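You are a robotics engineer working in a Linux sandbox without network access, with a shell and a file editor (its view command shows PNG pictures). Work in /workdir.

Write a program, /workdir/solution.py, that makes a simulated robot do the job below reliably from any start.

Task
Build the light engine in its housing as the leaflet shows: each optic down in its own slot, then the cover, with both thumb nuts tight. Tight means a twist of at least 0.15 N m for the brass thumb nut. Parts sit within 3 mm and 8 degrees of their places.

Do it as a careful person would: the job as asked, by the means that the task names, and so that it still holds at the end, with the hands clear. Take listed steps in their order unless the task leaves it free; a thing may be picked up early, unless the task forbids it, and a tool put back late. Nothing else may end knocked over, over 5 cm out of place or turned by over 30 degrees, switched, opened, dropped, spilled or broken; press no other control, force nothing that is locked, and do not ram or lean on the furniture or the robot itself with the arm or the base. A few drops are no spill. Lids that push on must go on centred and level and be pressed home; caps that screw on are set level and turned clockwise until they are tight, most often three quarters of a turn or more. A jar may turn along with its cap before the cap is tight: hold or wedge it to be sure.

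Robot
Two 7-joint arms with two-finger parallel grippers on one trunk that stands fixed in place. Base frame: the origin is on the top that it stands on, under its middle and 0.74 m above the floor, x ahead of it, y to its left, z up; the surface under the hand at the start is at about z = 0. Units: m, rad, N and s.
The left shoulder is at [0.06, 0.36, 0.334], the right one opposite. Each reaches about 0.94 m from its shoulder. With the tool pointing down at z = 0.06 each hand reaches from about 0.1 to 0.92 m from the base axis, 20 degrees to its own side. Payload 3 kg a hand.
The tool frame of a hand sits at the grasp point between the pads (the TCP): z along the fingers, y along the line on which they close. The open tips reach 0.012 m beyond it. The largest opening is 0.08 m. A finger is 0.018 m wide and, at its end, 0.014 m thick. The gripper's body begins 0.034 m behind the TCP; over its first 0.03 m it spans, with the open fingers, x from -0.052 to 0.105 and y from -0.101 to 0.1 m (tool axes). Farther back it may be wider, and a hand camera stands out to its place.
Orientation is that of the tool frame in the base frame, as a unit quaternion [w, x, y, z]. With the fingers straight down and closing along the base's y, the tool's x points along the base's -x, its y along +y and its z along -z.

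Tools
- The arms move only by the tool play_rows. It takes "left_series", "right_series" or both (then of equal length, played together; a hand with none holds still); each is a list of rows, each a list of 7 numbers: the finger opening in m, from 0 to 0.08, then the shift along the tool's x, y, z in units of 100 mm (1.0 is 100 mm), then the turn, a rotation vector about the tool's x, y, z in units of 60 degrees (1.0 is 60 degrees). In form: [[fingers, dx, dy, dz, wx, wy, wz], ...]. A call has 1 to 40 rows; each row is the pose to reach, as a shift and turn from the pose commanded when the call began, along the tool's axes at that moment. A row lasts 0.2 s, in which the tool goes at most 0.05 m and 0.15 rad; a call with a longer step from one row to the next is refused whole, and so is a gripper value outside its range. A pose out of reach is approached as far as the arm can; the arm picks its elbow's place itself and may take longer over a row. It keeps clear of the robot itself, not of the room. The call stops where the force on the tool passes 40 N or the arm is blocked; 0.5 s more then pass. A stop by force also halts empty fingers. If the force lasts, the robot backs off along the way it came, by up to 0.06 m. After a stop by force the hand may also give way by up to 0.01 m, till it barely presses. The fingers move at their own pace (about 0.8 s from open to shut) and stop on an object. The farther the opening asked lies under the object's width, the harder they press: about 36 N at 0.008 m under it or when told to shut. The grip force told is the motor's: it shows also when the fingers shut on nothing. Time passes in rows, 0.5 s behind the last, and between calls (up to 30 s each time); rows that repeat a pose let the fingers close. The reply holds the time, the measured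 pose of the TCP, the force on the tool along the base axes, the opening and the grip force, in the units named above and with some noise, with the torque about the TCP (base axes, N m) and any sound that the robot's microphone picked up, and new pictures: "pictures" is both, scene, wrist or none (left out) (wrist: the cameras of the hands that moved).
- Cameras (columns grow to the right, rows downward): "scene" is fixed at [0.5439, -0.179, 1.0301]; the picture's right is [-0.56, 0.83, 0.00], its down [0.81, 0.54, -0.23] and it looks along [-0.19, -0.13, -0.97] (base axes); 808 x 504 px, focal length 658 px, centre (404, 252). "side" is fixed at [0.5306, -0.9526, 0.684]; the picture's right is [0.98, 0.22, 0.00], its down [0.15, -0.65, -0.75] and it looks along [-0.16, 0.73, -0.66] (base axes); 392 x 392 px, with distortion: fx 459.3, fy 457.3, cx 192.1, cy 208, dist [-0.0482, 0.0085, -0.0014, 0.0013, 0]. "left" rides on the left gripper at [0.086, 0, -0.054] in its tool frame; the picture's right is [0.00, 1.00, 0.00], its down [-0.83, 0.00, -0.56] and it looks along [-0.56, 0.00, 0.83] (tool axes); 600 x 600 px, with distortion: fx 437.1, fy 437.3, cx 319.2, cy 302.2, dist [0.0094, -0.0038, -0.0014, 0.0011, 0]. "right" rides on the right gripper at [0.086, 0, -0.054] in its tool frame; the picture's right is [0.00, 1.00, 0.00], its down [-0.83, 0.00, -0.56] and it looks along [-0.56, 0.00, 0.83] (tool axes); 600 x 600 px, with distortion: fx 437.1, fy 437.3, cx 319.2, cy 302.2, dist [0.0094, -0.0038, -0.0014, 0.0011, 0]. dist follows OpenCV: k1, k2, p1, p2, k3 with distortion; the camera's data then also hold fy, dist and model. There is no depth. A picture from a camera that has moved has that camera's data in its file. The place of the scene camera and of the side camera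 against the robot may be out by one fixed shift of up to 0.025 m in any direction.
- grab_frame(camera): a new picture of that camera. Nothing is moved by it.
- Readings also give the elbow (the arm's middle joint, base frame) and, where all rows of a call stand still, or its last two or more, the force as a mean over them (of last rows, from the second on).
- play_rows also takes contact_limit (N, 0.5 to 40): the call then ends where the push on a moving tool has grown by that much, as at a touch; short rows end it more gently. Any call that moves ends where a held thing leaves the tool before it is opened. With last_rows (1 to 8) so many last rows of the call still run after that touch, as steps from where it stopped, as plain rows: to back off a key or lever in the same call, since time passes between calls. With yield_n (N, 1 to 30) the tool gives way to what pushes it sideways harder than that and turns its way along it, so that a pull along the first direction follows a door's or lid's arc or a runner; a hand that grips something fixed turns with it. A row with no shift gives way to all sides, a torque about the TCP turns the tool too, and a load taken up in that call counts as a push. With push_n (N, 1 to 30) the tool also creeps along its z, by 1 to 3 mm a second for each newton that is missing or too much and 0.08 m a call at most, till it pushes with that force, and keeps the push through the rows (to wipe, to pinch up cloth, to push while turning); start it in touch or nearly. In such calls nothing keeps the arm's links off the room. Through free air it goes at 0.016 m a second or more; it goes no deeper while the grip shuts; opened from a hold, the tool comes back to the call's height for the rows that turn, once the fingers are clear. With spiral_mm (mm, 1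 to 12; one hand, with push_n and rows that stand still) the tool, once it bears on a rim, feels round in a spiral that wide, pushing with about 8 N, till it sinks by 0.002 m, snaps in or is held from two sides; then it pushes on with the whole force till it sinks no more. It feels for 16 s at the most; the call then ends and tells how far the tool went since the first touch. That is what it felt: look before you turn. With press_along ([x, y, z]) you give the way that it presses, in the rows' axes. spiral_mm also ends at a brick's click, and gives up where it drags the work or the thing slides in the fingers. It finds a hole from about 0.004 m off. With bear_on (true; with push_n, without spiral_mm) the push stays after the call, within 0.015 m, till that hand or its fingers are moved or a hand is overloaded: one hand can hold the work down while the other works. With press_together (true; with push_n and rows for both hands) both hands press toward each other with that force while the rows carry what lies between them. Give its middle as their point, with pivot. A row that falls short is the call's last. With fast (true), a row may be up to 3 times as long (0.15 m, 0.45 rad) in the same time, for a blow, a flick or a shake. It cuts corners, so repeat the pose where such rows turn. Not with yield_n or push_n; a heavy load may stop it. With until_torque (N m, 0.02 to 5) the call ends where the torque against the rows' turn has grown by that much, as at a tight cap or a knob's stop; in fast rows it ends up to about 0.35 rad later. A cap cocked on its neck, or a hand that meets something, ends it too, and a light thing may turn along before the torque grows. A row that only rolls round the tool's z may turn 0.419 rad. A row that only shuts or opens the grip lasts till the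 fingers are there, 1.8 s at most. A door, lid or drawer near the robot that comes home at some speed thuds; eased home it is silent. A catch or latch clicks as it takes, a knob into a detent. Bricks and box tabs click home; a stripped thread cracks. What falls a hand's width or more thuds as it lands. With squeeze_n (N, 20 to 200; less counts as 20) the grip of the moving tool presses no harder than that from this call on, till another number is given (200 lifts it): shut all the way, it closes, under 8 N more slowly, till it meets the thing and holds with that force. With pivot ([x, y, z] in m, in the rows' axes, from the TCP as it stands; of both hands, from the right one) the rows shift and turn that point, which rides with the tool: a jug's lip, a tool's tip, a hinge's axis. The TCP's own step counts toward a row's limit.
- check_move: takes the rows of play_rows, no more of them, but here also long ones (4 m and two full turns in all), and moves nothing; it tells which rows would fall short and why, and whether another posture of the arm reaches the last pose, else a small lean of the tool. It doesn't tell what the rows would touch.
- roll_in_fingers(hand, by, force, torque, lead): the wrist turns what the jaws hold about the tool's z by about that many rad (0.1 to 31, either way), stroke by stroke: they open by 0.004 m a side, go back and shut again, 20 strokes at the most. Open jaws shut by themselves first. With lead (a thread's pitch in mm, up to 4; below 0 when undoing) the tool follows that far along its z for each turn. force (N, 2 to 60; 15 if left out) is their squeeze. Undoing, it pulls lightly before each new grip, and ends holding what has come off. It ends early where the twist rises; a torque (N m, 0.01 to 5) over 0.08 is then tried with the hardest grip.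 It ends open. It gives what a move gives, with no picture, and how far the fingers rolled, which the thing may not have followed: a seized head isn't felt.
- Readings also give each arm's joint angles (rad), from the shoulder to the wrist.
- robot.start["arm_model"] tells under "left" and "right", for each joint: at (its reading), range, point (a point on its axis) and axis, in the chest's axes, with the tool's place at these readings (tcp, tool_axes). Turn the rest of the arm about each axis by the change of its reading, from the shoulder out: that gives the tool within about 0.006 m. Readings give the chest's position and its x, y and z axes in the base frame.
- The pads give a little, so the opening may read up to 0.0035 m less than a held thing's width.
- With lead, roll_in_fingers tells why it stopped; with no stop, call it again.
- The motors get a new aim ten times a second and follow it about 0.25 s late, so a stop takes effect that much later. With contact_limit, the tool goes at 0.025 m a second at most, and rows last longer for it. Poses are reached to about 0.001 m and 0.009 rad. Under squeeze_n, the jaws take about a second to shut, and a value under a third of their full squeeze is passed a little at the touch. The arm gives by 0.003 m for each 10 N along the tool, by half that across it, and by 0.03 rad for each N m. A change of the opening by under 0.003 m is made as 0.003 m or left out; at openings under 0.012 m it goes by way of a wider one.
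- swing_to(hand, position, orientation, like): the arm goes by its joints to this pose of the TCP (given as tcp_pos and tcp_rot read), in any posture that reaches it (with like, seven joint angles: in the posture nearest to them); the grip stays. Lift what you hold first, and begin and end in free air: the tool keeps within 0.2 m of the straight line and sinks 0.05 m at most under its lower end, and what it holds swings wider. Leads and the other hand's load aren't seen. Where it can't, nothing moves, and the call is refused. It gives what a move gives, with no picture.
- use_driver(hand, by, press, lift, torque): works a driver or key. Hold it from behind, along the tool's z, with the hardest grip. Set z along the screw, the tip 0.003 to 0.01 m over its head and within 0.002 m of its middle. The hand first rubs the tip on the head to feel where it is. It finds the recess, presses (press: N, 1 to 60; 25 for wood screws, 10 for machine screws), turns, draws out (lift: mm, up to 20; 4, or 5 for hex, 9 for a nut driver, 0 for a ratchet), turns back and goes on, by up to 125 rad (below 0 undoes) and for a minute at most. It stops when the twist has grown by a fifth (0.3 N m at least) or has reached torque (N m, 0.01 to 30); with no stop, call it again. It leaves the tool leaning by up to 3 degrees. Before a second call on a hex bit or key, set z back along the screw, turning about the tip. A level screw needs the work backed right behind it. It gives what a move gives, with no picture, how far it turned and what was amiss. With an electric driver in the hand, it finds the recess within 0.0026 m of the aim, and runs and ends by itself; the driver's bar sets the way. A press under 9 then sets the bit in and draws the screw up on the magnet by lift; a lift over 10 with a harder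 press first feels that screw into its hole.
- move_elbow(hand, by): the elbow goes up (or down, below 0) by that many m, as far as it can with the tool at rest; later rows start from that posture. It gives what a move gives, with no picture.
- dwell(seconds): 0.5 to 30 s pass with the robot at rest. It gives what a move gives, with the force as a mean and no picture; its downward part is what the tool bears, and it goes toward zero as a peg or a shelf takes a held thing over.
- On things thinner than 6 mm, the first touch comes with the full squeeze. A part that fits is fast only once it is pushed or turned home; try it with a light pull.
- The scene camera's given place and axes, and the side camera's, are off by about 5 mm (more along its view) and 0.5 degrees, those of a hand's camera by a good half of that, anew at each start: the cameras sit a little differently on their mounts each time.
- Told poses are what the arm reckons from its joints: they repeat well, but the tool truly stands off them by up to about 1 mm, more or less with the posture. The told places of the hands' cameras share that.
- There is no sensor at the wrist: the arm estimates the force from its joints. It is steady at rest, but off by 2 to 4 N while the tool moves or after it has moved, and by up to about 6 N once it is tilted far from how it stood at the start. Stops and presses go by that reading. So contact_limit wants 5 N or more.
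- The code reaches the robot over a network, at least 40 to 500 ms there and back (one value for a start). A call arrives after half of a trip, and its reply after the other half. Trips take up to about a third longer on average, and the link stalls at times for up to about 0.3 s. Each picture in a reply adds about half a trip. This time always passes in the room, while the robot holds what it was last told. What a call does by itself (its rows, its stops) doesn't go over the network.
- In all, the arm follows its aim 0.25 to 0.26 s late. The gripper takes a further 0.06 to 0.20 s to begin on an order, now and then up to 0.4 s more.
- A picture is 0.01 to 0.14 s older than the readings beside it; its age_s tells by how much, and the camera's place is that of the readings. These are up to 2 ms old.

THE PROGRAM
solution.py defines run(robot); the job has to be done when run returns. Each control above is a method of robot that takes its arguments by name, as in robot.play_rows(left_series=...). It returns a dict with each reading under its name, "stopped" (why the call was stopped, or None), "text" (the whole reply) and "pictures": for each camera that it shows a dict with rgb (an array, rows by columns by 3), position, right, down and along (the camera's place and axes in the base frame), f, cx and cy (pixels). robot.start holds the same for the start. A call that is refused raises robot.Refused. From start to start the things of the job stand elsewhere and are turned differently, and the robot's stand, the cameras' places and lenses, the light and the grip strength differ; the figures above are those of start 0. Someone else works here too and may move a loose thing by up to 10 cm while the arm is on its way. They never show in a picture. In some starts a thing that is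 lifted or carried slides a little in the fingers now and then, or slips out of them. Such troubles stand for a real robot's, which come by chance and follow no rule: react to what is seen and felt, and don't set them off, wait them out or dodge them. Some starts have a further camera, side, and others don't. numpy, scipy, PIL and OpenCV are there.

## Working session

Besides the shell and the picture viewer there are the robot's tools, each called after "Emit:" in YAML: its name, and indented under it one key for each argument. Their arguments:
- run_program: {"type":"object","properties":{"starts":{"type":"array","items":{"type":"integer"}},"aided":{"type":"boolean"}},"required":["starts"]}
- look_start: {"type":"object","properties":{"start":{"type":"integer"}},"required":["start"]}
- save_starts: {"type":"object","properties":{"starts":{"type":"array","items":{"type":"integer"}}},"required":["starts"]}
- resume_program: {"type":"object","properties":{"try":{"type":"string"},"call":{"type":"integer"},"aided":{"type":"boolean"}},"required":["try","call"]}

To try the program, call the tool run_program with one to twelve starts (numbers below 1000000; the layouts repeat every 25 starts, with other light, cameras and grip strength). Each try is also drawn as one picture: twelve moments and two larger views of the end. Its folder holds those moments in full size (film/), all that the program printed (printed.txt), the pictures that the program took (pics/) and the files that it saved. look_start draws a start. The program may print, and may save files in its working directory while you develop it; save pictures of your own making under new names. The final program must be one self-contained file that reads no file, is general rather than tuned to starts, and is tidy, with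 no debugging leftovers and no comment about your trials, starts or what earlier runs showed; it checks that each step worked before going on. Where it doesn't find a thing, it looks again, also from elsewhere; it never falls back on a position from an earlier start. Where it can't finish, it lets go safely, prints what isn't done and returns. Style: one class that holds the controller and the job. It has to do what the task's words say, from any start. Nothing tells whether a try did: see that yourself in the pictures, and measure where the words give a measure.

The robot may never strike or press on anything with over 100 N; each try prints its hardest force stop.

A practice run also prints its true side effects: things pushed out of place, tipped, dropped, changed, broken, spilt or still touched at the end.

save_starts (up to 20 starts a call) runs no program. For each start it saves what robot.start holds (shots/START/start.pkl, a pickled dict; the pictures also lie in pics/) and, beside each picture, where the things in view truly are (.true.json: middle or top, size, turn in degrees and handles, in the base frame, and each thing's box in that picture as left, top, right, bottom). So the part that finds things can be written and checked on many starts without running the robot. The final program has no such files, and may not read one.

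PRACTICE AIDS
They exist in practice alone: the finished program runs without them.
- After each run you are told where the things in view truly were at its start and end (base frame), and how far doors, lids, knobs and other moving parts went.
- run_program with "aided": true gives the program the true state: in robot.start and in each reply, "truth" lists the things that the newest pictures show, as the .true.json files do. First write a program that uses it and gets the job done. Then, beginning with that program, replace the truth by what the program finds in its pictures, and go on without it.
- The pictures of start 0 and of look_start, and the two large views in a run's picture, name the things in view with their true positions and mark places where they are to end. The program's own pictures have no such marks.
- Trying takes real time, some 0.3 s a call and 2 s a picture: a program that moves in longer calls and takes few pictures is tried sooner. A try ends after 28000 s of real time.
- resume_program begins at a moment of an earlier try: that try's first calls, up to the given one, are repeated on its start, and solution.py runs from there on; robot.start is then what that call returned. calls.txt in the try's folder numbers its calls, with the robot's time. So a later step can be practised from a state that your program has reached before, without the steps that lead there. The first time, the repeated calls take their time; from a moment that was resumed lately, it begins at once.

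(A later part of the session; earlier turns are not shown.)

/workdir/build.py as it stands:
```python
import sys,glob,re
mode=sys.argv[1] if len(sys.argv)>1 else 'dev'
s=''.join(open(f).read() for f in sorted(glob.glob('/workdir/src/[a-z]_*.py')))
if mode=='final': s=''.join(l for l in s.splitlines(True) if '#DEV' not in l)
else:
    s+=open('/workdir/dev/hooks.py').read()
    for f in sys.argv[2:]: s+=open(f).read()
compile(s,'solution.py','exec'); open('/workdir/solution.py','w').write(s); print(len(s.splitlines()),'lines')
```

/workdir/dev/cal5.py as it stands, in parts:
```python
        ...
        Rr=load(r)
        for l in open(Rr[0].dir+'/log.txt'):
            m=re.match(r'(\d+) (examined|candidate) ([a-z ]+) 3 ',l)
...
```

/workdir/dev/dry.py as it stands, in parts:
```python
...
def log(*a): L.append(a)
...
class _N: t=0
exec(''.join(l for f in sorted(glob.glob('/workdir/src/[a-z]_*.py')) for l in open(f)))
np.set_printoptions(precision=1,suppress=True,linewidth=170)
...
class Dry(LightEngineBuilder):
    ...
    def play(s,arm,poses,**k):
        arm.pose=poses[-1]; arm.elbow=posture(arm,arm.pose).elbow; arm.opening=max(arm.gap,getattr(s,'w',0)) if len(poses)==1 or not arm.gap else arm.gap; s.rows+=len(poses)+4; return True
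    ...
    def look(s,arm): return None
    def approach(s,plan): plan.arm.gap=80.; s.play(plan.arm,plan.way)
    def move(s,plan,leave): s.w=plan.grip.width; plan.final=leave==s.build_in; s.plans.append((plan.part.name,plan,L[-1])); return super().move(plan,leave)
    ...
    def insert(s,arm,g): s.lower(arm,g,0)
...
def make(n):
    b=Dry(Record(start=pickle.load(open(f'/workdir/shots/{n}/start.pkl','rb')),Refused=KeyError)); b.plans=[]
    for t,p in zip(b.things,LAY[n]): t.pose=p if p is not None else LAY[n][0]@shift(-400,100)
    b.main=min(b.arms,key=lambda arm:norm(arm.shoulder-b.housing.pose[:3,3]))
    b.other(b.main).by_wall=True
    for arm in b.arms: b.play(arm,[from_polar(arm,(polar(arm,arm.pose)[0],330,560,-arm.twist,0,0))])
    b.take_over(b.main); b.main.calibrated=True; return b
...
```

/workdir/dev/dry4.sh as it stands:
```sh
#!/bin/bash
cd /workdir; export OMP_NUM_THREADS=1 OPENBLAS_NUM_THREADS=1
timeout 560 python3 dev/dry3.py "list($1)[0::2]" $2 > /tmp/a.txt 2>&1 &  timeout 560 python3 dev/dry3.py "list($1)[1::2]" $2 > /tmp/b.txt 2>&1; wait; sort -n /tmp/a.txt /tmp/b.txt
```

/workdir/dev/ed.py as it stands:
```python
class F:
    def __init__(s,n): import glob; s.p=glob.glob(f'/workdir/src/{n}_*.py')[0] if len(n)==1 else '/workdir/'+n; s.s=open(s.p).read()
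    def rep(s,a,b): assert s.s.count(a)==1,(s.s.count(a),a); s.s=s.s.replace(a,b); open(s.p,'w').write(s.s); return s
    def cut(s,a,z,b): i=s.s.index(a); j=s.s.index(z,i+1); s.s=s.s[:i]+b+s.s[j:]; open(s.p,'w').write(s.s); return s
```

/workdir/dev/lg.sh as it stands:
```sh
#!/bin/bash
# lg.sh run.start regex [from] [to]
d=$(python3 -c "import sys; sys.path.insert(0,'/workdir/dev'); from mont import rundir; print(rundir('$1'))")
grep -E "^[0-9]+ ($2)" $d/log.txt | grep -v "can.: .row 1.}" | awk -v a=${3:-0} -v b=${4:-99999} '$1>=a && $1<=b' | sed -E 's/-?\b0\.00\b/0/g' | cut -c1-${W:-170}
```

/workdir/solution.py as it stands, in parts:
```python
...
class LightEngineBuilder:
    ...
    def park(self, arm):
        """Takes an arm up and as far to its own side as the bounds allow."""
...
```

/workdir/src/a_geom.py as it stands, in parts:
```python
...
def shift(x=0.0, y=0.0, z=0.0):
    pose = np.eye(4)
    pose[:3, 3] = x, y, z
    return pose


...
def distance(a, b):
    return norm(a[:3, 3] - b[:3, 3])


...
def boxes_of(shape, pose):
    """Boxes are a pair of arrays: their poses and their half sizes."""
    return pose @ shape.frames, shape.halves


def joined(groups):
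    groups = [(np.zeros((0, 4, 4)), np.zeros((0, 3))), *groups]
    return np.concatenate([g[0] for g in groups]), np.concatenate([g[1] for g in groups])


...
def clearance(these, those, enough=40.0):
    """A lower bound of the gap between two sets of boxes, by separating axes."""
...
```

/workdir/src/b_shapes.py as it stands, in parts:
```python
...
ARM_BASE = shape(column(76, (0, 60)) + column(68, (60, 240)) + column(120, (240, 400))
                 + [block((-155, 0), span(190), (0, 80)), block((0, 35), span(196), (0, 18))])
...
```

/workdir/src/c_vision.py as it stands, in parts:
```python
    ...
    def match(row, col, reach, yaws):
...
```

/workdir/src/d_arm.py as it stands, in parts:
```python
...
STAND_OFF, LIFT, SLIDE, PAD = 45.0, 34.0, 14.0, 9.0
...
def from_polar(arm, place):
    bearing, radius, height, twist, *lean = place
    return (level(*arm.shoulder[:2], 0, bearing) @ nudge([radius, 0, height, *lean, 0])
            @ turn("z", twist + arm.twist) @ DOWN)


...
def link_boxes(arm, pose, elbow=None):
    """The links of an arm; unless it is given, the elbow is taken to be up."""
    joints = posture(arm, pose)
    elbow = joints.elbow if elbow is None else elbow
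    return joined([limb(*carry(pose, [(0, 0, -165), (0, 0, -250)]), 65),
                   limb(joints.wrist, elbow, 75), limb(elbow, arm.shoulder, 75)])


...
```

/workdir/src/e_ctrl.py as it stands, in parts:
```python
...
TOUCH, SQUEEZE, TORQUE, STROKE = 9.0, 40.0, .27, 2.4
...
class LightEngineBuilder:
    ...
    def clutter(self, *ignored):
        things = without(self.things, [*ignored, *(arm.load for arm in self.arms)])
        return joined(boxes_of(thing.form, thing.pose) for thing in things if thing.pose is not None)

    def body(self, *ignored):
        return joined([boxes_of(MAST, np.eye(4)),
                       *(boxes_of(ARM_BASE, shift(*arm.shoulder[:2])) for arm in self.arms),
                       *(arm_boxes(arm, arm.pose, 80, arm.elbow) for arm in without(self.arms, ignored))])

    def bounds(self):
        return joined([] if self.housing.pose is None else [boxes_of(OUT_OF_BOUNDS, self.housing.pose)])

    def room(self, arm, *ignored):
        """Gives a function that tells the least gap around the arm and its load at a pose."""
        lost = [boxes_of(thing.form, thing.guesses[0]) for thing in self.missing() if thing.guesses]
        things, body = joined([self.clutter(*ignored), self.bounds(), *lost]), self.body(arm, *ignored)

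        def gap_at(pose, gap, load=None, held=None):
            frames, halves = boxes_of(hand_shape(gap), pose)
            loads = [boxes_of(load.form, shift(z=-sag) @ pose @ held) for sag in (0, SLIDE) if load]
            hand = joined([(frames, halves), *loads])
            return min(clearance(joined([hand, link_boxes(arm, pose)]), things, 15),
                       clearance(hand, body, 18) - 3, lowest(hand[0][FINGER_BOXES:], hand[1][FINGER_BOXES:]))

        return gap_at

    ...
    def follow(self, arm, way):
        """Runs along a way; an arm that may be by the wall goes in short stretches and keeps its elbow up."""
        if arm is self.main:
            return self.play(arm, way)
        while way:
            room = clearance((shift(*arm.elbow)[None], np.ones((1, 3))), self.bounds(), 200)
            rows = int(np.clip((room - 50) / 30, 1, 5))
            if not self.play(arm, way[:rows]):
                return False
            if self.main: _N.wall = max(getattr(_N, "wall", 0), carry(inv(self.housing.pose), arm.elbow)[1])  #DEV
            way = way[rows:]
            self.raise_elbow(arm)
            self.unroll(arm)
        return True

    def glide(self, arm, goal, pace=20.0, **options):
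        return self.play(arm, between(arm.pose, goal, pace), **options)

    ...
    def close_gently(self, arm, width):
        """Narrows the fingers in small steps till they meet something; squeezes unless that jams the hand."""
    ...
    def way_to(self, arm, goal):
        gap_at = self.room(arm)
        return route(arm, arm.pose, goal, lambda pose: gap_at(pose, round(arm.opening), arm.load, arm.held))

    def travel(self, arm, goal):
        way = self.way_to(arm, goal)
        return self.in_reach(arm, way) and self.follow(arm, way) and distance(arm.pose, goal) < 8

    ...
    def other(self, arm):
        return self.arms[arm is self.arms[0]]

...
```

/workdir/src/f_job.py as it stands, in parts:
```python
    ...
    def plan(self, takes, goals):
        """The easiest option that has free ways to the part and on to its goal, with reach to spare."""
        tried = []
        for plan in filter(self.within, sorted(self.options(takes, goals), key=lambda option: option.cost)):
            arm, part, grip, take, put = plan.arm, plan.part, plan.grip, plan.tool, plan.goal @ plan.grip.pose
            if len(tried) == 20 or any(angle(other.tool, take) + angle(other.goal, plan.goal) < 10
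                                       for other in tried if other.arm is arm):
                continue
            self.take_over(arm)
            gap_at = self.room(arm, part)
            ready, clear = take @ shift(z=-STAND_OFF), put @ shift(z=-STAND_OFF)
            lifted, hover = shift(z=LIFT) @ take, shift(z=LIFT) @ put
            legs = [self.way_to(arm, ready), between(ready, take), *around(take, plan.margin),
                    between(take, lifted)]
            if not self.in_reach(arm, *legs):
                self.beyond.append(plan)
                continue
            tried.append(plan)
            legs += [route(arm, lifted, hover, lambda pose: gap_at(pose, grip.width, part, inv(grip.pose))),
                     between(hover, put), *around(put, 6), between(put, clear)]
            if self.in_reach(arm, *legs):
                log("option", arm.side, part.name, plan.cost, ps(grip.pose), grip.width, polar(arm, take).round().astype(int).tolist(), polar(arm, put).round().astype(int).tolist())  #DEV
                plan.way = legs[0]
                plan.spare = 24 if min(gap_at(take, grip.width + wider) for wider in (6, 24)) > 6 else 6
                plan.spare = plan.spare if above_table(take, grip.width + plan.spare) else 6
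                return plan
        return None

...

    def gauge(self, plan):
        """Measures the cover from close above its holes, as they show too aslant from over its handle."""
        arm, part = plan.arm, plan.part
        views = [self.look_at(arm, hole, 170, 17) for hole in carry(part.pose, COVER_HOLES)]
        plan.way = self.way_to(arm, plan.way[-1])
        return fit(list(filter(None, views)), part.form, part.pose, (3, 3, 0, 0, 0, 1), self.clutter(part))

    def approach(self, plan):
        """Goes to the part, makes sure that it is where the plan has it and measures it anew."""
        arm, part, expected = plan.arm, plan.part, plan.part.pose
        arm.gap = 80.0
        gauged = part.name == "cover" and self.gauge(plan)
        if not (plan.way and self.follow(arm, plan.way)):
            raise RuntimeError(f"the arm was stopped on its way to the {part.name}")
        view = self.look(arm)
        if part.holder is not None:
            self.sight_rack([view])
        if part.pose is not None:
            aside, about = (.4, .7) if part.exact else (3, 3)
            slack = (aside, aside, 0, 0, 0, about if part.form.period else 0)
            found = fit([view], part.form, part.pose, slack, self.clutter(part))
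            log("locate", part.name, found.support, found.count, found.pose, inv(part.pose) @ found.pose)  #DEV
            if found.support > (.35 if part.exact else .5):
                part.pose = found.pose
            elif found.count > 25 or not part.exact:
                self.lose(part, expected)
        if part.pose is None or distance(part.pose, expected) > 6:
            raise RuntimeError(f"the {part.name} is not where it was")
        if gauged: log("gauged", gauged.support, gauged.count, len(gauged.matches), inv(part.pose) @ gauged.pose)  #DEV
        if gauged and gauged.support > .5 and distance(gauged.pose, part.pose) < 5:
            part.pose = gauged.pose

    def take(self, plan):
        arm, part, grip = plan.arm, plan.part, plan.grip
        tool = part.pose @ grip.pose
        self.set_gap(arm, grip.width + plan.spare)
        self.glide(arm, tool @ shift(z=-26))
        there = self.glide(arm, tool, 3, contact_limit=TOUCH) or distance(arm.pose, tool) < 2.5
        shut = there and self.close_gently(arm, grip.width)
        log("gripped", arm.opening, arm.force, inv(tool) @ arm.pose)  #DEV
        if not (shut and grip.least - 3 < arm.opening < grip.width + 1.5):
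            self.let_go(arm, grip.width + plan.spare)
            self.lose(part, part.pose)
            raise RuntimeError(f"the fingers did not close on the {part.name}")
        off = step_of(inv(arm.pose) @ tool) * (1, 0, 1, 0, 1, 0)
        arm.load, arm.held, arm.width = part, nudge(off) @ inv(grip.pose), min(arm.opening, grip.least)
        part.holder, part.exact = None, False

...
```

```bash
cd /workdir && W=190 dev/lg.sh 57.98 "option|STOP|closing|gripped|jam|extra|locate|gauged|examined|lowered" 556 1110
```

```text
558 STOP stopped in row 6 (left hand): the held thing left the tool; the commanded pose is now the measured one
588 examined cover 6 0.94 577.27 [193.88 -178.70 20.74 | -173.86 0.05 -69.80]
590 option left cover 51.96 [-25.01 0 -5.98 | 0 -0.05 180.00] 46.00 [-76, 530, 27, 52, 6, 1] [-74, 870, 51, 84, -18, -33]
601 extra {'left hand out of reach, approached as far as the arm can': 'row 3 (row 3: the arm would meet the other arm; short by 0.008 m and 0.07 rad)'}
603 extra {'left hand out of reach, approached as far as the arm can': 'row 1 (row 1: the arm would meet the other arm; short by 0.014 m and 0.105 rad)'}
605 extra {'left hand out of reach, approached as far as the arm can': 'row 1 (row 1: the arm would meet the other arm; short by 0.017 m and 0.14 rad)'}
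607 locate cover 0.90 230 [193.30 -178.67 20.74 | -173.86 0.05 -69.73] [-0.23 0.53 -0.06 | 0 -0.01 -0.07]
607 gauged 0.92 288 2 [0.23 -0.19 0.02 | 0 0.01 0.05]
609 extra {'left hand out of reach, approached as far as the arm can': 'row 1 (row 1: the arm would meet the other arm; short by 0.018 m and 0.14 rad)'}
610 extra {'left hand out of reach, approached as far as the arm can': 'row 2 (row 2: the arm would meet the other arm; short by 0.005 m and 0.035 rad)'}
611 extra {'left hand out of reach, approached as far as the arm can': 'row 1 (row 1: the arm would meet the other arm; short by 0.018 m and 0.122 rad)'}
612 closing 47.20 47.60 [0 0.10 0]
613 closing 44.00 43.50 [-0.10 0 0]
614 closing 40.80 40.50 [0 0 0.10]
615 closing 37.60 37.70 [-0.10 0 0.10]
616 closing 34.40 34.70 [-0.10 0.20 0.20]
617 closing 31.20 31.60 [0 0.10 0.20]
618 closing 28.00 27.50 [-0.10 0.10 0.10]
619 closing 24.80 24.50 [-0.10 0.10 0]
620 closing 21.60 21.80 [0 0.10 0]
621 closing 18.40 18.70 [0 0 0.10]
622 closing 15.20 15.60 [0.10 0 0.10]
623 closing 12.00 11.60 [0 0 0.10]
624 closing 8.80 8.80 [-0.20 1.00 -0.50]
625 closing 5.60 5.40 [-0.30 1.10 -0.60]
626 closing 2.40 1.40 [-0.30 1.00 -0.50]
627 closing -0.80 0 [-0.20 1.00 -0.50]
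628 gripped 0 [-0.10 0.80 -1.20] [-132.53 13.02 -68.49 | 2.19 -4.35 61.61]
630 extra {'left hand out of reach, approached as far as the arm can': 'row 1 (row 1: the arm would meet the other arm; short by 0.011 m and 0.0 rad)'}
656 examined cover 6 0.94 642.20 [193.71 -178.79 20.30 | -173.83 0.08 -69.80]
658 option left cover 56.01 [-25.01 0 -5.97 | 0 0.08 0] 46.00 [-76, 530, 26, -128, 6, 1] [-74, 870, 51, -96, -18, -33]
669 extra {'left hand out of reach, approached as far as the arm can': 'row 4 (row 4: the arm would meet the other arm; short by 0.013 m and 0.122 rad)'}
671 extra {'left hand out of reach, approached as far as the arm can': 'row 1 (row 1: the arm would meet the other arm; short by 0.013 m and 0.122 rad)'}
673 extra {'left hand out of reach, approached as far as the arm can': 'row 1 (row 1: the arm would meet the other arm; short by 0.013 m and 0.122 rad)'}
675 locate cover 0.94 216 [192.99 -178.70 20.30 | -173.83 0.08 -69.75] [-0.33 0.65 -0.07 | 0 -0.01 -0.05]
675 gauged 0.93 290 2 [0.39 -0.26 0.03 | 0 0.01 0.09]
677 extra {'left hand out of reach, approached as far as the arm can': 'row 1 (row 1: the arm would meet the other arm; short by 0.014 m and 0.14 rad)'}
678 extra {'left hand out of reach, approached as far as the arm can': 'row 1 (row 1: the arm would meet the other arm; short by 0.003 m and 0.035 rad)'}
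679 extra {'left hand out of reach, approached as far as the arm can': 'row 1 (row 1: the arm would meet the other arm; short by 0.015 m and 0.14 rad)'}
680 closing 47.20 46.90 [0 0 0.10]
681 closing 44.00 43.90 [0.10 0.10 0]
682 closing 40.80 40.80 [0.70 0.20 0]
683 closing 37.60 37.70 [0.60 0.10 -0.10]
684 closing 34.40 34.00 [0.80 0.10 0]
685 closing 31.20 30.90 [0.70 0.20 -0.10]
686 closing 28.00 27.90 [0.70 0.10 0]
687 closing 24.80 24.80 [0.70 0.20 -0.10]
688 closing 21.60 21.80 [0.60 0.10 -0.10]
689 closing 18.40 18.00 [0.30 -0.10 -0.40]
690 closing 15.20 15.00 [0.40 0 -0.40]
691 closing 12.00 11.90 [0.30 -0.10 -0.40]
692 closing 8.80 9.50 [0.40 -0.20 -0.40]
693 closing 5.60 6.50 [0.30 -0.10 -0.50]
694 closing 2.40 1.70 [0.40 -0.10 -0.30]
695 closing -0.80 0 [0.40 -0.10 -0.40]
696 gripped 0 [0.70 -0.30 -0.40] [135.39 -12.57 -69.69 | -1.00 -4.76 -78.30]
698 extra {'left hand out of reach, approached as far as the arm can': 'row 1 (row 1: the arm would meet the other arm; short by 0.011 m and 0.0 rad)'}
725 examined cover 6 0.91 613.35 [193.77 -178.82 20.62 | -173.69 0.08 -69.80]
734 option left cover 41.07 [-5.00 0 -0.99 | 0 -0.08 180.00] 46.00 [-76, 550, 22, 51, 6, 1] [-45, 294, 51, -124, 32, 20]
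745 extra {'left hand out of reach, approached as far as the arm can': 'row 3 (row 3: the arm would meet the other arm; short by 0.006 m and 0.052 rad)'}
747 extra {'left hand out of reach, approached as far as the arm can': 'row 1 (row 1: the arm would meet the other arm; short by 0.012 m and 0.105 rad)'}
749 extra {'left hand out of reach, approached as far as the arm can': 'row 1 (row 1: the arm would meet the other arm; short by 0.015 m and 0.14 rad)'}
751 locate cover 0.90 224 [193.16 -178.86 20.62 | -173.69 0.08 -69.73] [-0.18 0.58 -0.06 | 0 -0.01 -0.06]
751 gauged 0.94 289 2 [0.01 -0.22 0.02 | 0 0.01 0.13]
753 extra {'left hand out of reach, approached as far as the arm can': 'row 1 (row 1: the arm would meet the other arm; short by 0.016 m and 0.14 rad)'}
754 extra {'left hand out of reach, approached as far as the arm can': 'row 1 (row 1: the arm would meet the other arm; short by 0.003 m and 0.017 rad)'}
755 extra {'left hand out of reach, approached as far as the arm can': 'row 1 (row 1: the arm would meet the other arm; short by 0.015 m and 0.122 rad)'}
756 closing 47.20 46.90 [-0.10 0.10 0.10]
757 closing 44.00 43.90 [-0.20 0.20 0]
758 closing 40.80 41.10 [-0.10 0.10 0.10]
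759 closing 37.60 38.10 [0 0.10 0.10]
760 closing 34.40 34.00 [0 0.10 0]
761 closing 31.20 30.90 [-0.10 0.10 -0.10]
762 closing 28.00 27.90 [0 0.10 0.10]
763 closing 24.80 25.20 [-0.10 0.10 0.10]
764 closing 21.60 22.10 [-0.10 0.10 0.10]
765 closing 18.40 18.00 [0 0.10 0]
766 closing 15.20 15.00 [-0.10 0.20 0.20]
767 closing 12.00 11.90 [0 0.10 0.10]
768 closing 8.80 9.50 [0 0 0.10]
769 closing 5.60 4.80 [-0.10 0.20 0.10]
770 closing 2.40 1.70 [0 0.10 0.10]
771 closing -0.80 0 [0 0.10 0]
772 gripped 0 [0.40 -1.30 -1.20] [-117.41 12.97 -73.20 | 2.21 -4.40 61.73]
774 extra {'left hand out of reach, approached as far as the arm can': 'row 1 (row 1: the arm would meet the other arm; short by 0.011 m and 0.0 rad)'}
801 examined cover 6 0.90 597.28 [193.78 -178.68 20.75 | 173.66 -0.09 110.20]
803 option left cover 65.50 [-9.99 0.80 -5.22 | 6.56 14.82 1.70] 47.00 [-76, 565, 26, 51, -2, 15] [-73, 881, 54, -91, -3, -40]
819 locate cover 0.84 324 [193.70 -178.70 20.75 | 173.66 -0.09 110.19] [0 -0.08 -0.01 | 0 0 0.01]
819 gauged 0.95 289 2 [0.12 -0.12 -0.01 | 0 0 0.04]
823 closing 48.20 47.90 [0 0 0]
824 closing 45.00 45.60 [0.10 -0.40 0]
825 closing 41.80 45.60 [0.20 -0.10 -0.20]
826 gripped 45.60 [1.00 0.30 1.70] [-0.23 -0.05 0.26 | 0.01 -0.14 -0.07]
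838 lowered -0.72 [0.04 -0.40 0.72 | 0.30 -0.09 0.10] [1.00 -0.20 -1.40] [1.087, 1.386, 0.328, 0.846]
870 examined cover 6 0.91 652.62 [336.86 -490.49 20.06 | -174.37 -0.03 -28.38]
877 option right cover 22.04 [10.00 0 -1.00 | 0 0 180.00] 46.00 [-25, 316, 19, -48, 0, 0] [-34, 481, 55, -76, -37, 6]
885 locate cover 1.00 433 [337.06 -490.66 18.00 | -180.00 0 -28.47] [0.26 0.94 0 | 0 0 0.09]
885 gauged 0.96 290 2 [-1.51 -0.22 0 | 0 0 0.03]
889 closing 47.20 46.90 [-0.30 0.10 0]
890 closing 44.00 45.60 [0.30 -0.60 0.40]
891 gripped 45.60 [0.10 -0.50 0.70] [-0.35 0.33 0.10 | -0.11 0.03 -0.26]
895 lowered -1.62 [0.63 1.05 1.11 | 0.32 0.14 -0.20] [-0.90 -1.80 -1.00] [-0.031, 0.508, -0.386, 2.255]
915 examined cover 6 0.98 707.20 [420.55 -651.48 17.13 | 139.13 -0.02 127.37]
917 option right cover 85.25 [-23.87 25.91 -7.52 | 41.99 14.08 22.06] 14.00 [-38, 490, 40, -67, 9, 23] [-30, 506, 41, -75, 12, 22]
925 locate cover 0.87 305 [420.35 -651.64 17.13 | 139.13 -0.02 127.37] [0 -0.19 -0.16 | 0 0 0]
925 gauged 1.00 333 2 [-0.05 -0.07 -0.06 | 0 0.04 -0.04]
929 closing 15.20 15.00 [0.10 0.30 -0.30]
930 closing 12.00 12.20 [-0.20 0 -0.10]
931 closing 8.80 9.20 [0.80 -1.10 -0.40]
932 closing 5.60 9.20 [0.60 -1.10 -0.60]
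933 gripped 9.20 [0.10 -1.90 1.10] [0.48 0.36 -1.58 | -0.05 -0.05 0.16]
937 STOP touch
937 lowered 15.40 [6.25 -0.12 -14.08 | -0.26 0.54 0.12] [1.70 0.40 1.40] [-0.066, 0.623, -0.539, 2.023]
938 STOP touch
938 lowered 15.20 [6.31 -0.38 -13.83 | 0.05 -0.26 -0.30] [0.70 0.30 2.30] [-0.061, 0.618, -0.541, 2.033]
958 examined cover 6 0.96 584.09 [499.03 -586.40 17.14 | 139.06 -0.01 120.48]
960 option right cover 84.34 [-22.92 26.10 -8.16 | 43.65 18.31 17.32] 14.00 [-27, 521, 40, -78, 14, 21] [-33, 439, 41, -72, 12, 22]
968 locate cover 0.98 303 [498.50 -586.71 17.14 | 139.06 -0.01 120.49] [0 -0.46 -0.40 | 0 0 -0.01]
968 gauged 0.99 302 2 [0.05 0.12 0.11 | 0 -0.08 0.09]
972 closing 15.20 15.00 [0.10 0.10 -0.30]
973 closing 12.00 11.90 [0.30 0 -0.10]
974 STOP stopped in row 2 (right hand): the held thing left the tool; the commanded pose is now the measured one
974 closing 8.80 8.80 [-0.50 -0.40 1.70]
975 closing 5.60 6.80 [-0.60 -1.30 1.00]
976 gripped 6.80 [-1.00 0.10 2.20] [0.18 0.40 -2.55 | -0.09 -0.25 -0.02]
977 STOP stopped in row 3 (right hand): the held thing left the tool; the commanded pose is now the measured one
997 examined cover 6 0.98 630.58 [494.98 -588.45 17.14 | 139.11 -0.02 120.06]
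1003 option right cover 88.36 [22.87 26.10 -8.22 | 43.71 -18.68 -16.95] 14.00 [-25, 480, 40, -80, -14, -20] [-30, 399, 41, -75, -13, -22]
1011 locate cover 1.00 382 [494.44 -588.69 17.14 | 139.11 -0.02 120.05] [0.06 -0.45 -0.39 | 0 -0.01 0.01]
1011 gauged 0.99 305 2 [0.04 0.29 0.25 | 0 0.04 -0.04]
1015 closing 15.20 15.00 [-0.30 0.20 0.40]
1016 closing 12.00 11.90 [-0.60 0.20 0.50]
1017 closing 8.80 9.20 [0.40 -0.20 2.90]
1018 closing 5.60 9.20 [0.40 -0.20 3.10]
1019 gripped 9.20 [-0.30 -0.10 4.10] [-0.33 0 -0.68 | 0.24 0.04 -0.15]
1022 STOP stopped in row 5 (right hand): the held thing left the tool; the commanded pose is now the measured one
1042 examined cover 6 0.86 522.70 [416.17 -574.43 22.99 | -89.74 -0.10 -58.98]
1048 option right cover 45.91 [0 -3.45 21.02 | 180.00 46.74 -90.00] 70.00 [-29, 426, 27, 15, -37, 22] [-29, 328, 26, 44, 34, -1]
1056 locate cover 0.74 212 [415.72 -574.33 22.99 | -89.74 -0.10 -58.94] [-0.32 0 -0.34 | 0 -0.03 0]
1056 gauged 0.89 307 2 [0.38 0 -0.05 | 0 -0.06 0]
1060 closing 71.20 71.10 [-0.30 0.10 0.10]
1061 closing 68.00 69.70 [-0.20 0.20 0.10]
1062 gripped 69.70 [-0.30 -0.80 -1.30] [0.18 -0.15 -0.32 | 0.10 0.15 -0.07]
1063 STOP stopped in row 7 (right hand): the held thing left the tool; the commanded pose is now the measured one
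1083 examined cover 6 0.94 776.75 [410.17 -580.00 -1.02 | -0.26 0.01 -56.42]
1085 option right cover 18.18 [0 0 20.50 | 180.00 0 180.00] 10 [-32, 413, 21, -69, 0, 0] [28, 355, 71, -118, 0, 0]
1093 locate cover 0.94 535 [409.40 -579.46 0 | 0 0 -56.39] [-0.88 -0.38 0 | 0 0 0.03]
1093 gauged 0.96 376 2 [0.84 -0.09 0 | 0 0 0]
1097 closing 11.20 11.20 [0.10 -0.10 0]
1098 closing 8.00 9.90 [-0.20 -0.30 -0.10]
1099 gripped 9.90 [-1.30 -1.00 1.50] [0.01 0.02 -0.10 | -0.21 -0.15 0.07]
1104 lowered 0.56 [-0.78 0.12 -0.55 | 0.27 0.01 0.12] [-0.90 0.20 3.20] [0.236, 0.103, 0.22, 2.85]
```

```bash
cd /workdir && grep -c "out of reach, approached" runs/0{46,50,54,57}_*/log.txt | grep -v ":0" | sed 's/runs\///; s/\/log.txt//' | tr '\n' ' '; python3 - <<'E'
import sys; sys.path.insert(0,'dev')
from ed import F
F('e').rep('''        things, body = joined([self.clutter(*ignored), self.bounds(), *lost]), self.body(arm, *ignored)
''','''        things, body = joined([self.clutter(*ignored), self.bounds(), *lost]), self.body(arm, *ignored)
        neighbour = boxes_of(ARM_BASE, shift(*self.other(arm).shoulder[:2]))
''')
F('e').rep('''            hand = joined([(frames, halves), *loads])
            return min(clearance(joined([hand, link_boxes(arm, pose)]), things, 15),
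''','''            hand, links = joined([(frames, halves), *loads]), link_boxes(arm, pose)
            return min(clearance(joined([hand, links]), things, 15), clearance(links, neighbour, 5) + 10,
''')
F('e').rep('''            rows = int(np.clip((room - 50) / 30, 1, 5))
            if not self.play(arm, way[:rows]):
                return False
''','''            rows = int(np.clip((room - 50) / 30, 1, min(5, len(way))))
            if not self.play(arm, way[:rows]) or distance(arm.pose, way[rows - 1]) > 30:
                return False
''')
F('f').rep('''                plan.way = legs[0]
''','')
F('f').rep('''    def gauge(self, plan):
        """Measures the cover from close above its holes, as they show too aslant from over its handle."""
        arm, part = plan.arm, plan.part
''','''    def gauge(self, arm, part):
        """Measures the cover from close above its holes, as they show too aslant from over its handle."""
''')
F('f').rep('''        plan.way = self.way_to(arm, plan.way[-1])
''','')
F('f').rep('''self.gauge(plan)
        if not (plan.way and self.follow(arm, plan.way)):
''','''self.gauge(arm, part)
        if not self.travel(arm, plan.tool @ shift(z=-STAND_OFF)):
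''')
F('f').rep('''        there = self.glide(arm, tool, 3, contact_limit=TOUCH) or distance(arm.pose, tool) < 2.5
        shut = there and self.close_gently(arm, grip.width)
''','''        leeway = 8 if self.glide(arm, tool, 3, contact_limit=TOUCH) else 2.5
        shut = distance(arm.pose, tool) < leeway and self.close_gently(arm, grip.width)
''')
E
sed -i 's/plan.arm.gap=80.; s.play(plan.arm,plan.way)/plan.arm.gap=80.; s.travel(plan.arm,plan.tool@shift(z=-STAND_OFF))/' dev/dry.py; grep -n "\.way\b" src/*.py; cat dev/dry2.sh; dev/dry2.sh "range(25)" 0,1,15,16,17,18 | grep -v Gimbal
```

```text
046_start58:1 050_start101:2 057_start126:5 057_start98:22 #!/bin/bash
cd /workdir; export OMP_NUM_THREADS=1 OPENBLAS_NUM_THREADS=1
timeout 560 python3 dev/dry.py "list($1)[0::2]" $2 > /tmp/a.txt 2>&1 &  timeout 560 python3 dev/dry.py "list($1)[1::2]" $2 > /tmp/b.txt 2>&1; wait; sort -n /tmp/a.txt /tmp/b.txt
0 30s prism>:31 objec>:16 nut>:41
1 19s prism*:35 red p*:32 objec>*:27 objec*:7 nut>*:77
2 15s prism:51 objec:56 nut>:46 nut*:38
3 16s objec*:40 cover*:14 nut>:51
4 9s prism*:28 objec>:28 nut*:38
5 25s prism>:40 objec>:45 objec*:50 nut*:30 nut>:33
6 33s nut>*:25 nut*:10 nut>*:25
7 3s objec*:20 cover*:21 nut*:41
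8 30s prism*:29 objec>*:24 objec*:56 nut>*:40 nut*:17 nut>*:35
9 7s prism*:31 objec>*:31 objec*:48 cover*:8 nut*:48
10 9s objec>:24 nut*:10
11 21s objec>:37 objec*:43 nut*:21 nut>:34
12 9s prism*:41 objec>:31 objec*:39 cover*:27 nut*:12 nut*:29
13 19s objec>:31 objec*:15 cover>:30 nut>:51
14 23s prism>:33 objec>:55 objec*:28 nut>:72 nut*:21
15 3s prism*:34 objec*:20 cover*:17 nut*:13 nut*:27
16 20s objec>:36 nut*:10 nut>*:17
17 19s objec>:39 objec:47 nut>:51
18 16s objec>:65 objec*:11 cover*:7 nut*:11 nut>*:28
19 9s objec>:28 cover*:21
20 22s prism*:28 objec>:14 nut>:17
21 9s objec>:59 objec*:10 cover*:8 nut*:15
22 14s objec*:6 cover*:13 nut*:10 nut>*:31
23 13s objec*:9 cover*:7 nut>*:30 nut*:10
24 4s prism*:31 objec*:22 cover*:16
```

```bash
cd /workdir && sort -n /tmp/a.txt /tmp/b.txt | grep -v Gimbal | cut -d' ' -f1,3- > /tmp/new.txt; sed "s#/workdir/src/#/workdir/keep/v7/#" dev/dry.py > /tmp/dryold.py; export OMP_NUM_THREADS=1; (python3 /tmp/dryold.py "range(0,25,2)" 0,1,15,16,17,18 > /tmp/c.txt 2>&1 & python3 /tmp/dryold.py "range(1,25,2)" 0,1,15,16,17,18 > /tmp/d.txt 2>&1; wait); sort -n /tmp/c.txt /tmp/d.txt | grep -v Gimbal | cut -d' ' -f1,3- > /tmp/old.txt; diff /tmp/old.txt /tmp/new.txt; bash dev/dry4.sh "range(41)" | grep -E "FAIL|Error|\*"
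```

```text
2,10c2,10
< 1 prism*:35 red p*:32 objec*:28 nut*:37
< 2 prism:51 objec:56 nut*:14 nut*:39
< 3 objec*:5 cover*:12 nut*:16
< 4 prism*:22 objec*:51 cover*:5 nut*:10 nut*:27
< 5 prism*:25 objec*:28 nut*:30
< 6 nut*:10 nut*:27
< 7 objec*:19 cover*:21 nut*:41
< 8 prism*:27 objec>*:24 objec*:56 nut*:20 nut*:28
< 9 prism*:22 objec*:35 cover*:7 nut*:48
---
> 1 prism*:35 red p*:32 objec>*:27 objec*:7 nut>*:77
> 2 prism:51 objec:56 nut>:46 nut*:38
> 3 objec*:40 cover*:14 nut>:51
> 4 prism*:28 objec>:28 nut*:38
> 5 prism>:40 objec>:45 objec*:50 nut*:30 nut>:33
> 6 nut>*:25 nut*:10 nut>*:25
> 7 objec*:20 cover*:21 nut*:41
> 8 prism*:29 objec>*:24 objec*:56 nut>*:40 nut*:17 nut>*:35
> 9 prism*:31 objec>*:31 objec*:48 cover*:8 nut*:48
12c12
< 11 objec>:37 objec*:43 nut*:21
---
> 11 objec>:37 objec*:43 nut*:21 nut>:34
14,19c14,19
< 13 objec>:30 objec*:28 cover>:30 nut>:51
< 14 prism*:43 objec*:42 nut>:72 nut*:21
< 15 prism*:22 objec*:20 cover*:17 nut*:13 nut*:27
< 16 objec*:5 cover*:6 nut*:11 nut>*:17
< 17 objec*:34 cover*:23 nut>:51
< 18 objec>:65 objec*:11 cover*:7 nut*:10 nut>*:28
---
> 13 objec>:31 objec*:15 cover>:30 nut>:51
> 14 prism>:33 objec>:55 objec*:28 nut>:72 nut*:21
> 15 prism*:34 objec*:20 cover*:17 nut*:13 nut*:27
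> 16 objec>:36 nut*:10 nut>*:17
> 17 objec>:39 objec:47 nut>:51
> 18 objec>:65 objec*:11 cover*:7 nut*:11 nut>*:28
21c21
< 20 prism*:23 objec>:14 nut>:17
---
> 20 prism*:28 objec>:14 nut>:17
24,25c24,25
< 23 objec*:9 cover*:7 nut*:11
< 24 prism*:22 objec*:22 cover*:16
---
> 23 objec*:9 cover*:7 nut>*:30 nut*:10
> 24 prism*:31 objec*:22 cover*:16
9 0s nut s0 z8: in*:6
31 14s green s90 z3: lens >0(0,0,w36):13 >90(28,28,w28)*:87 >90(0,0,w28):45 >0(43,47,w18):59 in*:27
```

```bash
cd /workdir && cat > /tmp/a.py <<'E'
import sys,re; sys.path.insert(0,'/workdir/dev')
from dry import *
b=make(0); out=[]
for d in sorted(glob.glob('/workdir/runs/04[36]_*')+glob.glob('/workdir/runs/05[047]_*')):
    for l in open(d+'/log.txt'):
        m=re.match(r'(\d+) option (left|right) (\D+) .*(\[[^\[]*\]) (\[[^\[]*\])$',l)
        if m:
            arm=b.arms[m.group(2)=='right']; base=boxes_of(ARM_BASE,shift(*b.other(arm).shoulder[:2]))
            for g in (4,5):
                c=clearance(link_boxes(arm,from_polar(arm,eval(m.group(g)))),base)
                if c<5: out.append((round(c),d.split('/')[-1],m.group(3),g))
print(len(out),sorted(out)[:40])
E
python3 /tmp/a.py; grep -h "leant" runs/0{43,46,50,54,57}_*/log.txt | cut -c1-150 | head
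```

```text
70 [(-58, '043_start61', 'nut', 4), (-46, '046_start67', 'objective', 4), (-46, '046_start67', 'objective', 4), (-40, '054_start78', 'nut', 4), (-39, '046_start56', 'nut', 4), (-34, '057_start100', 'nut', 4), (-34, '057_start100', 'nut', 4), (-33, '050_start75', 'nut', 4), (-33, '050_start75', 'nut', 4), (-33, '050_start80', 'nut', 4), (-33, '054_start105', 'nut', 4), (-32, '043_start55', 'nut', 4), (-32, '054_start111', 'nut', 4), (-29, '050_start89', 'objective', 4), (-29, '050_start89', 'objective', 4), (-28, '043_start50', 'nut', 4), (-28, '043_start50', 'nut', 4), (-23, '054_start111', 'nut', 4), (-22, '043_start61', 'nut', 4), (-22, '050_start86', 'nut', 4), (-20, '043_start76', 'condenser', 4), (-19, '050_start101', 'condenser', 4), (-19, '057_start126', 'condenser', 4), (-18, '046_start73', 'nut', 4), (-16, '046_start58', 'nut', 4), (-12, '043_start76', 'nut', 4), (-12, '057_start126', 'nut', 4), (-11, '043_start70', 'prism', 4), (-11, '050_start95', 'prism', 4), (-11, '050_start95', 'prism', 4), (-11, '057_start120', 'prism', 4), (-10, '043_start76', 'objective', 4), (-10, '050_start101', 'objective', 4), (-10, '054_start83', 'prism', 4), (-10, '057_start98', 'nut', 4), (-9, '050_start101', 'mirror', 4), (-8, '043_start76', 'mirror', 4), (-8, '054_start81', 'nut', 4), (-8, '054_start81', 'nut', 4), (-8, '057_start98', 'cover', 4)]
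819 roll 3.14 3  ['the right upper arm leant on something, up to 631 N', 'hardest press of base, trunk or arm so far: 630 N', 'stops so far: 1']
1193 extra {'the right upper arm leant on something, up to 15 N': ''}
1207 extra {'the left forearm leant on something, up to 11 N': ''}
```

```bash
cd /workdir && python3 - <<'E'
import sys; sys.path.insert(0,'dev')
from ed import F
F('e').rep('''        neighbour = boxes_of(ARM_BASE, shift(*self.other(arm).shoulder[:2]))
''','')
F('e').rep('''            hand, links = joined([(frames, halves), *loads]), link_boxes(arm, pose)
            return min(clearance(joined([hand, links]), things, 15), clearance(links, neighbour, 5) + 10,
''','''            hand = joined([(frames, halves), *loads])
            return min(clearance(joined([hand, link_boxes(arm, pose)]), things, 15),
''')
E
diff -r keep/v7 src; for r in 46.58 50.101; do W=170 dev/lg.sh $r "extra" | grep "out of reach"; done; W=150 dev/lg.sh 57.126 "STEP|found|SETBACK|clearing|option" 250 830
```

```text
diff -r keep/v7/e_ctrl.py src/e_ctrl.py
143,144c143,144
<             rows = int(np.clip((room - 50) / 30, 1, 5))
<             if not self.play(arm, way[:rows]):
---
>             rows = int(np.clip((room - 50) / 30, 1, min(5, len(way))))
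>             if not self.play(arm, way[:rows]) or distance(arm.pose, way[rows - 1]) > 30:
330a331,342
>     def fit_leaflet(self, views):
>         """Enters the leaflet into the map if it shows; once the camera is calibrated, its height is sure."""
>         views = [Record(**{**vars(view), "frame": view.told @ self.main.error}) for view in views]
>         guess = detect_leaflet(views, self.housing.pose)
>         slack = (5, 5, 0 if self.main.calibrated else 3, 0, 0, 1.5)
>         found = max((fit(views, LEAFLET, guess @ turn("z", yaw), slack, self.clutter(self.leaflet))
>                      for yaw in (0, -3, 3)), key=lambda found: found.support)
>         log("leaflet", len(views), found.support, found.count, inv(self.housing.pose) @ found.pose)  #DEV
>         if found.support > .4:
>             self.leaflet.pose = found.pose
>         return found.support > .4
> 
331a344
>         """Looks behind the housing until the leaflet shows; gives the views."""
336,342c349,350
<             if views:
<                 guess = detect_leaflet(views, self.housing.pose)
<                 found = fit(views, LEAFLET, guess, (5, 5, 3, 0, 0, 1.5), self.clutter())
<                 log("leaflet", len(views), found.support, found.count, inv(self.housing.pose) @ found.pose)  #DEV
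<                 if found.support > .4:
<                     self.leaflet.pose = found.pose
<                     return
---
>             if views and self.fit_leaflet(views):
>                 return views
diff -r keep/v7/f_job.py src/f_job.py
156d155
<                 plan.way = legs[0]
247c246
<     def gauge(self, plan):
---
>     def gauge(self, arm, part):
249d247
<         arm, part = plan.arm, plan.part
251d248
<         plan.way = self.way_to(arm, plan.way[-1])
258,259c255,256
<         gauged = part.name == "cover" and self.gauge(plan)
<         if not (plan.way and self.follow(arm, plan.way)):
---
>         gauged = part.name == "cover" and self.gauge(arm, part)
>         if not self.travel(arm, plan.tool @ shift(z=-STAND_OFF)):
284,285c281,282
<         there = self.glide(arm, tool, 3, contact_limit=TOUCH) or distance(arm.pose, tool) < 2.5
<         shut = there and self.close_gently(arm, grip.width)
---
>         leeway = 8 if self.glide(arm, tool, 3, contact_limit=TOUCH) else 2.5
>         shut = distance(arm.pose, tool) < leeway and self.close_gently(arm, grip.width)
529c526
<         self.find_leaflet()
---
>         views = self.find_leaflet()
531a529
>         self.fit_leaflet(views)
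1048 extra {'left hand out of reach, approached as far as the arm can': 'row 5 (row 5: the arm would meet the other arm; short by 0.004 m and 0.0 rad)'}
175 extra {'right hand out of reach, approached as far as the arm can': "row 6 (row 6: the arm would meet the robot's body; short by 0.007 m and 0.0 rad)"}
178 extra {'right hand out of reach, approached as far as the arm can': "row 1 (row 1: the arm would meet the robot's body; short by 0.005 m and 0.0 rad)"}
252 SETBACK the fingers did not close on the mirror
307 found mirror slant 0 [173.44 -124.12 27.34] holder  
318 option right mirror 58.26 [0 0 30.00 | 180.00 -15.00 180.00] 5 [89, 523, 38, 89, -11, -10] [67, 649, 42, -112, 14, 6]
353 STEP mirror
355 option right mirror 23.83 [0 -3.00 29.00 | 180.00 0 90.00] 42 [70, 409, 37, 18, 0, 0] [71, 551, 40, 64, 0, 0]
379 STEP mirror
381 option right mirror 36.30 [0 0 30.00 | 180.00 15.00 180.00] 5 [79, 368, 38, 99, 9, 12] [64, 526, 41, 71, 13, 6]
424 found mirror slant 0 [53.00 68.00 31.00]  placed 
424 STEP relay lens
426 option right relay lens 17.54 [0 0 38.75 | -180.00 0 -180.00] 6.00 [77, 440, 47, 101, 0, 0] [53, 434, 39, 52, 0, 0]
465 found relay lens slant 0 [119.35 179.63 19.65]   
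467 option right relay lens 17.87 [0 0 29.00 | 180.00 0 90.00] 28 [53, 435, 29, -37, 0, 0] [67, 538, 40, 22, 0, 0]
498 STEP pink splitter
500 option right pink splitter 24.50 [0 0 30.00 | 180.00 0 180.00] 5 [81, 459, 38, 97, 0, 0] [62, 576, 42, 73, 0, 0]
529 STEP yellow splitter
531 option right yellow splitter 35.98 [-20.00 0 44.00 | -180.00 0 -180.00] 5.00 [87, 445, 52, 90, 0, 0] [52, 414, 44, -37, 0, 0]
555 SETBACK the yellow splitter slipped out of the fingers
589 found yellow splitter slant 90 [129.69 201.37 3.16]   
595 option left yellow splitter 31.86 [0 10.75 19.00 | 90.00 0 0] 38.00 [-56, 480, 13, -10, 0, 0] [-66, 481, 13, -39, 0, 0]
627 found yellow splitter slant 90 [209.85 180.13 3.30]   
629 option left yellow splitter 51.43 [0 13.50 34.00 | 180.00 -62.00 -90.00] 42.00 [-65, 496, 16, -130, -3, 28] [-56, 463, 34, -19, 55, 28]
661 found yellow splitter slant 0 [119.95 180.84 19.65]   
663 option left yellow splitter 15.17 [0 0 29.00 | 180.00 0 90.00] 42 [-55, 458, 29, -20, 0, 0] [-29, 351, 41, -16, 0, 0]
697 SETBACK the yellow splitter does not go into its place
715 found yellow splitter slant 0 [210.12 179.40 19.80]   
717 option left yellow splitter 21.58 [0 0 30.00 | 180.00 0 0] 5 [-66, 480, 30, -99, 0, 0] [-29, 351, 42, -106, 0, 0]
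736 STEP lens array
746 option right lens array 41.26 [0 0 30.00 | 180.00 15.00 180.00] 6 [84, 479, 38, 94, 10, 11] [58, 740, 42, 32, 15, -4]
776 STEP lens array
778 option right lens array 32.85 [-5.00 0 41.75 | 180.00 -28.00 0] 6.00 [86, 412, 49, -88, 19, 21] [53, 433, 42, 52, -28, -3]
821 found lens array slant 0 [120.93 181.91 19.65]   
823 option right lens array 16.99 [0 0 29.00 | -180.00 0 -90.00] 36 [53, 433, 29, -38, 0, 0] [59, 717, 41, -59, 0, 0]
```

```bash
cd /workdir && python3 - <<'E'
import sys; sys.path.insert(0,'dev')
from ed import F
F('f').rep('''        if not self.travel(arm, plan.tool @ shift(z=-STAND_OFF)):
            raise''','''        for _ in range(2):
            if self.travel(arm, plan.tool @ shift(z=-STAND_OFF)):
                break
            self.park(arm)
        else:
            raise''')
E
python3 build.py final && awk 'length>112' solution.py | wc -l; mkdir -p keep/v8 && cp src/*.py keep/v8/ && python3 build.py dev
```

```text
2003 lines
0
2110 lines
```

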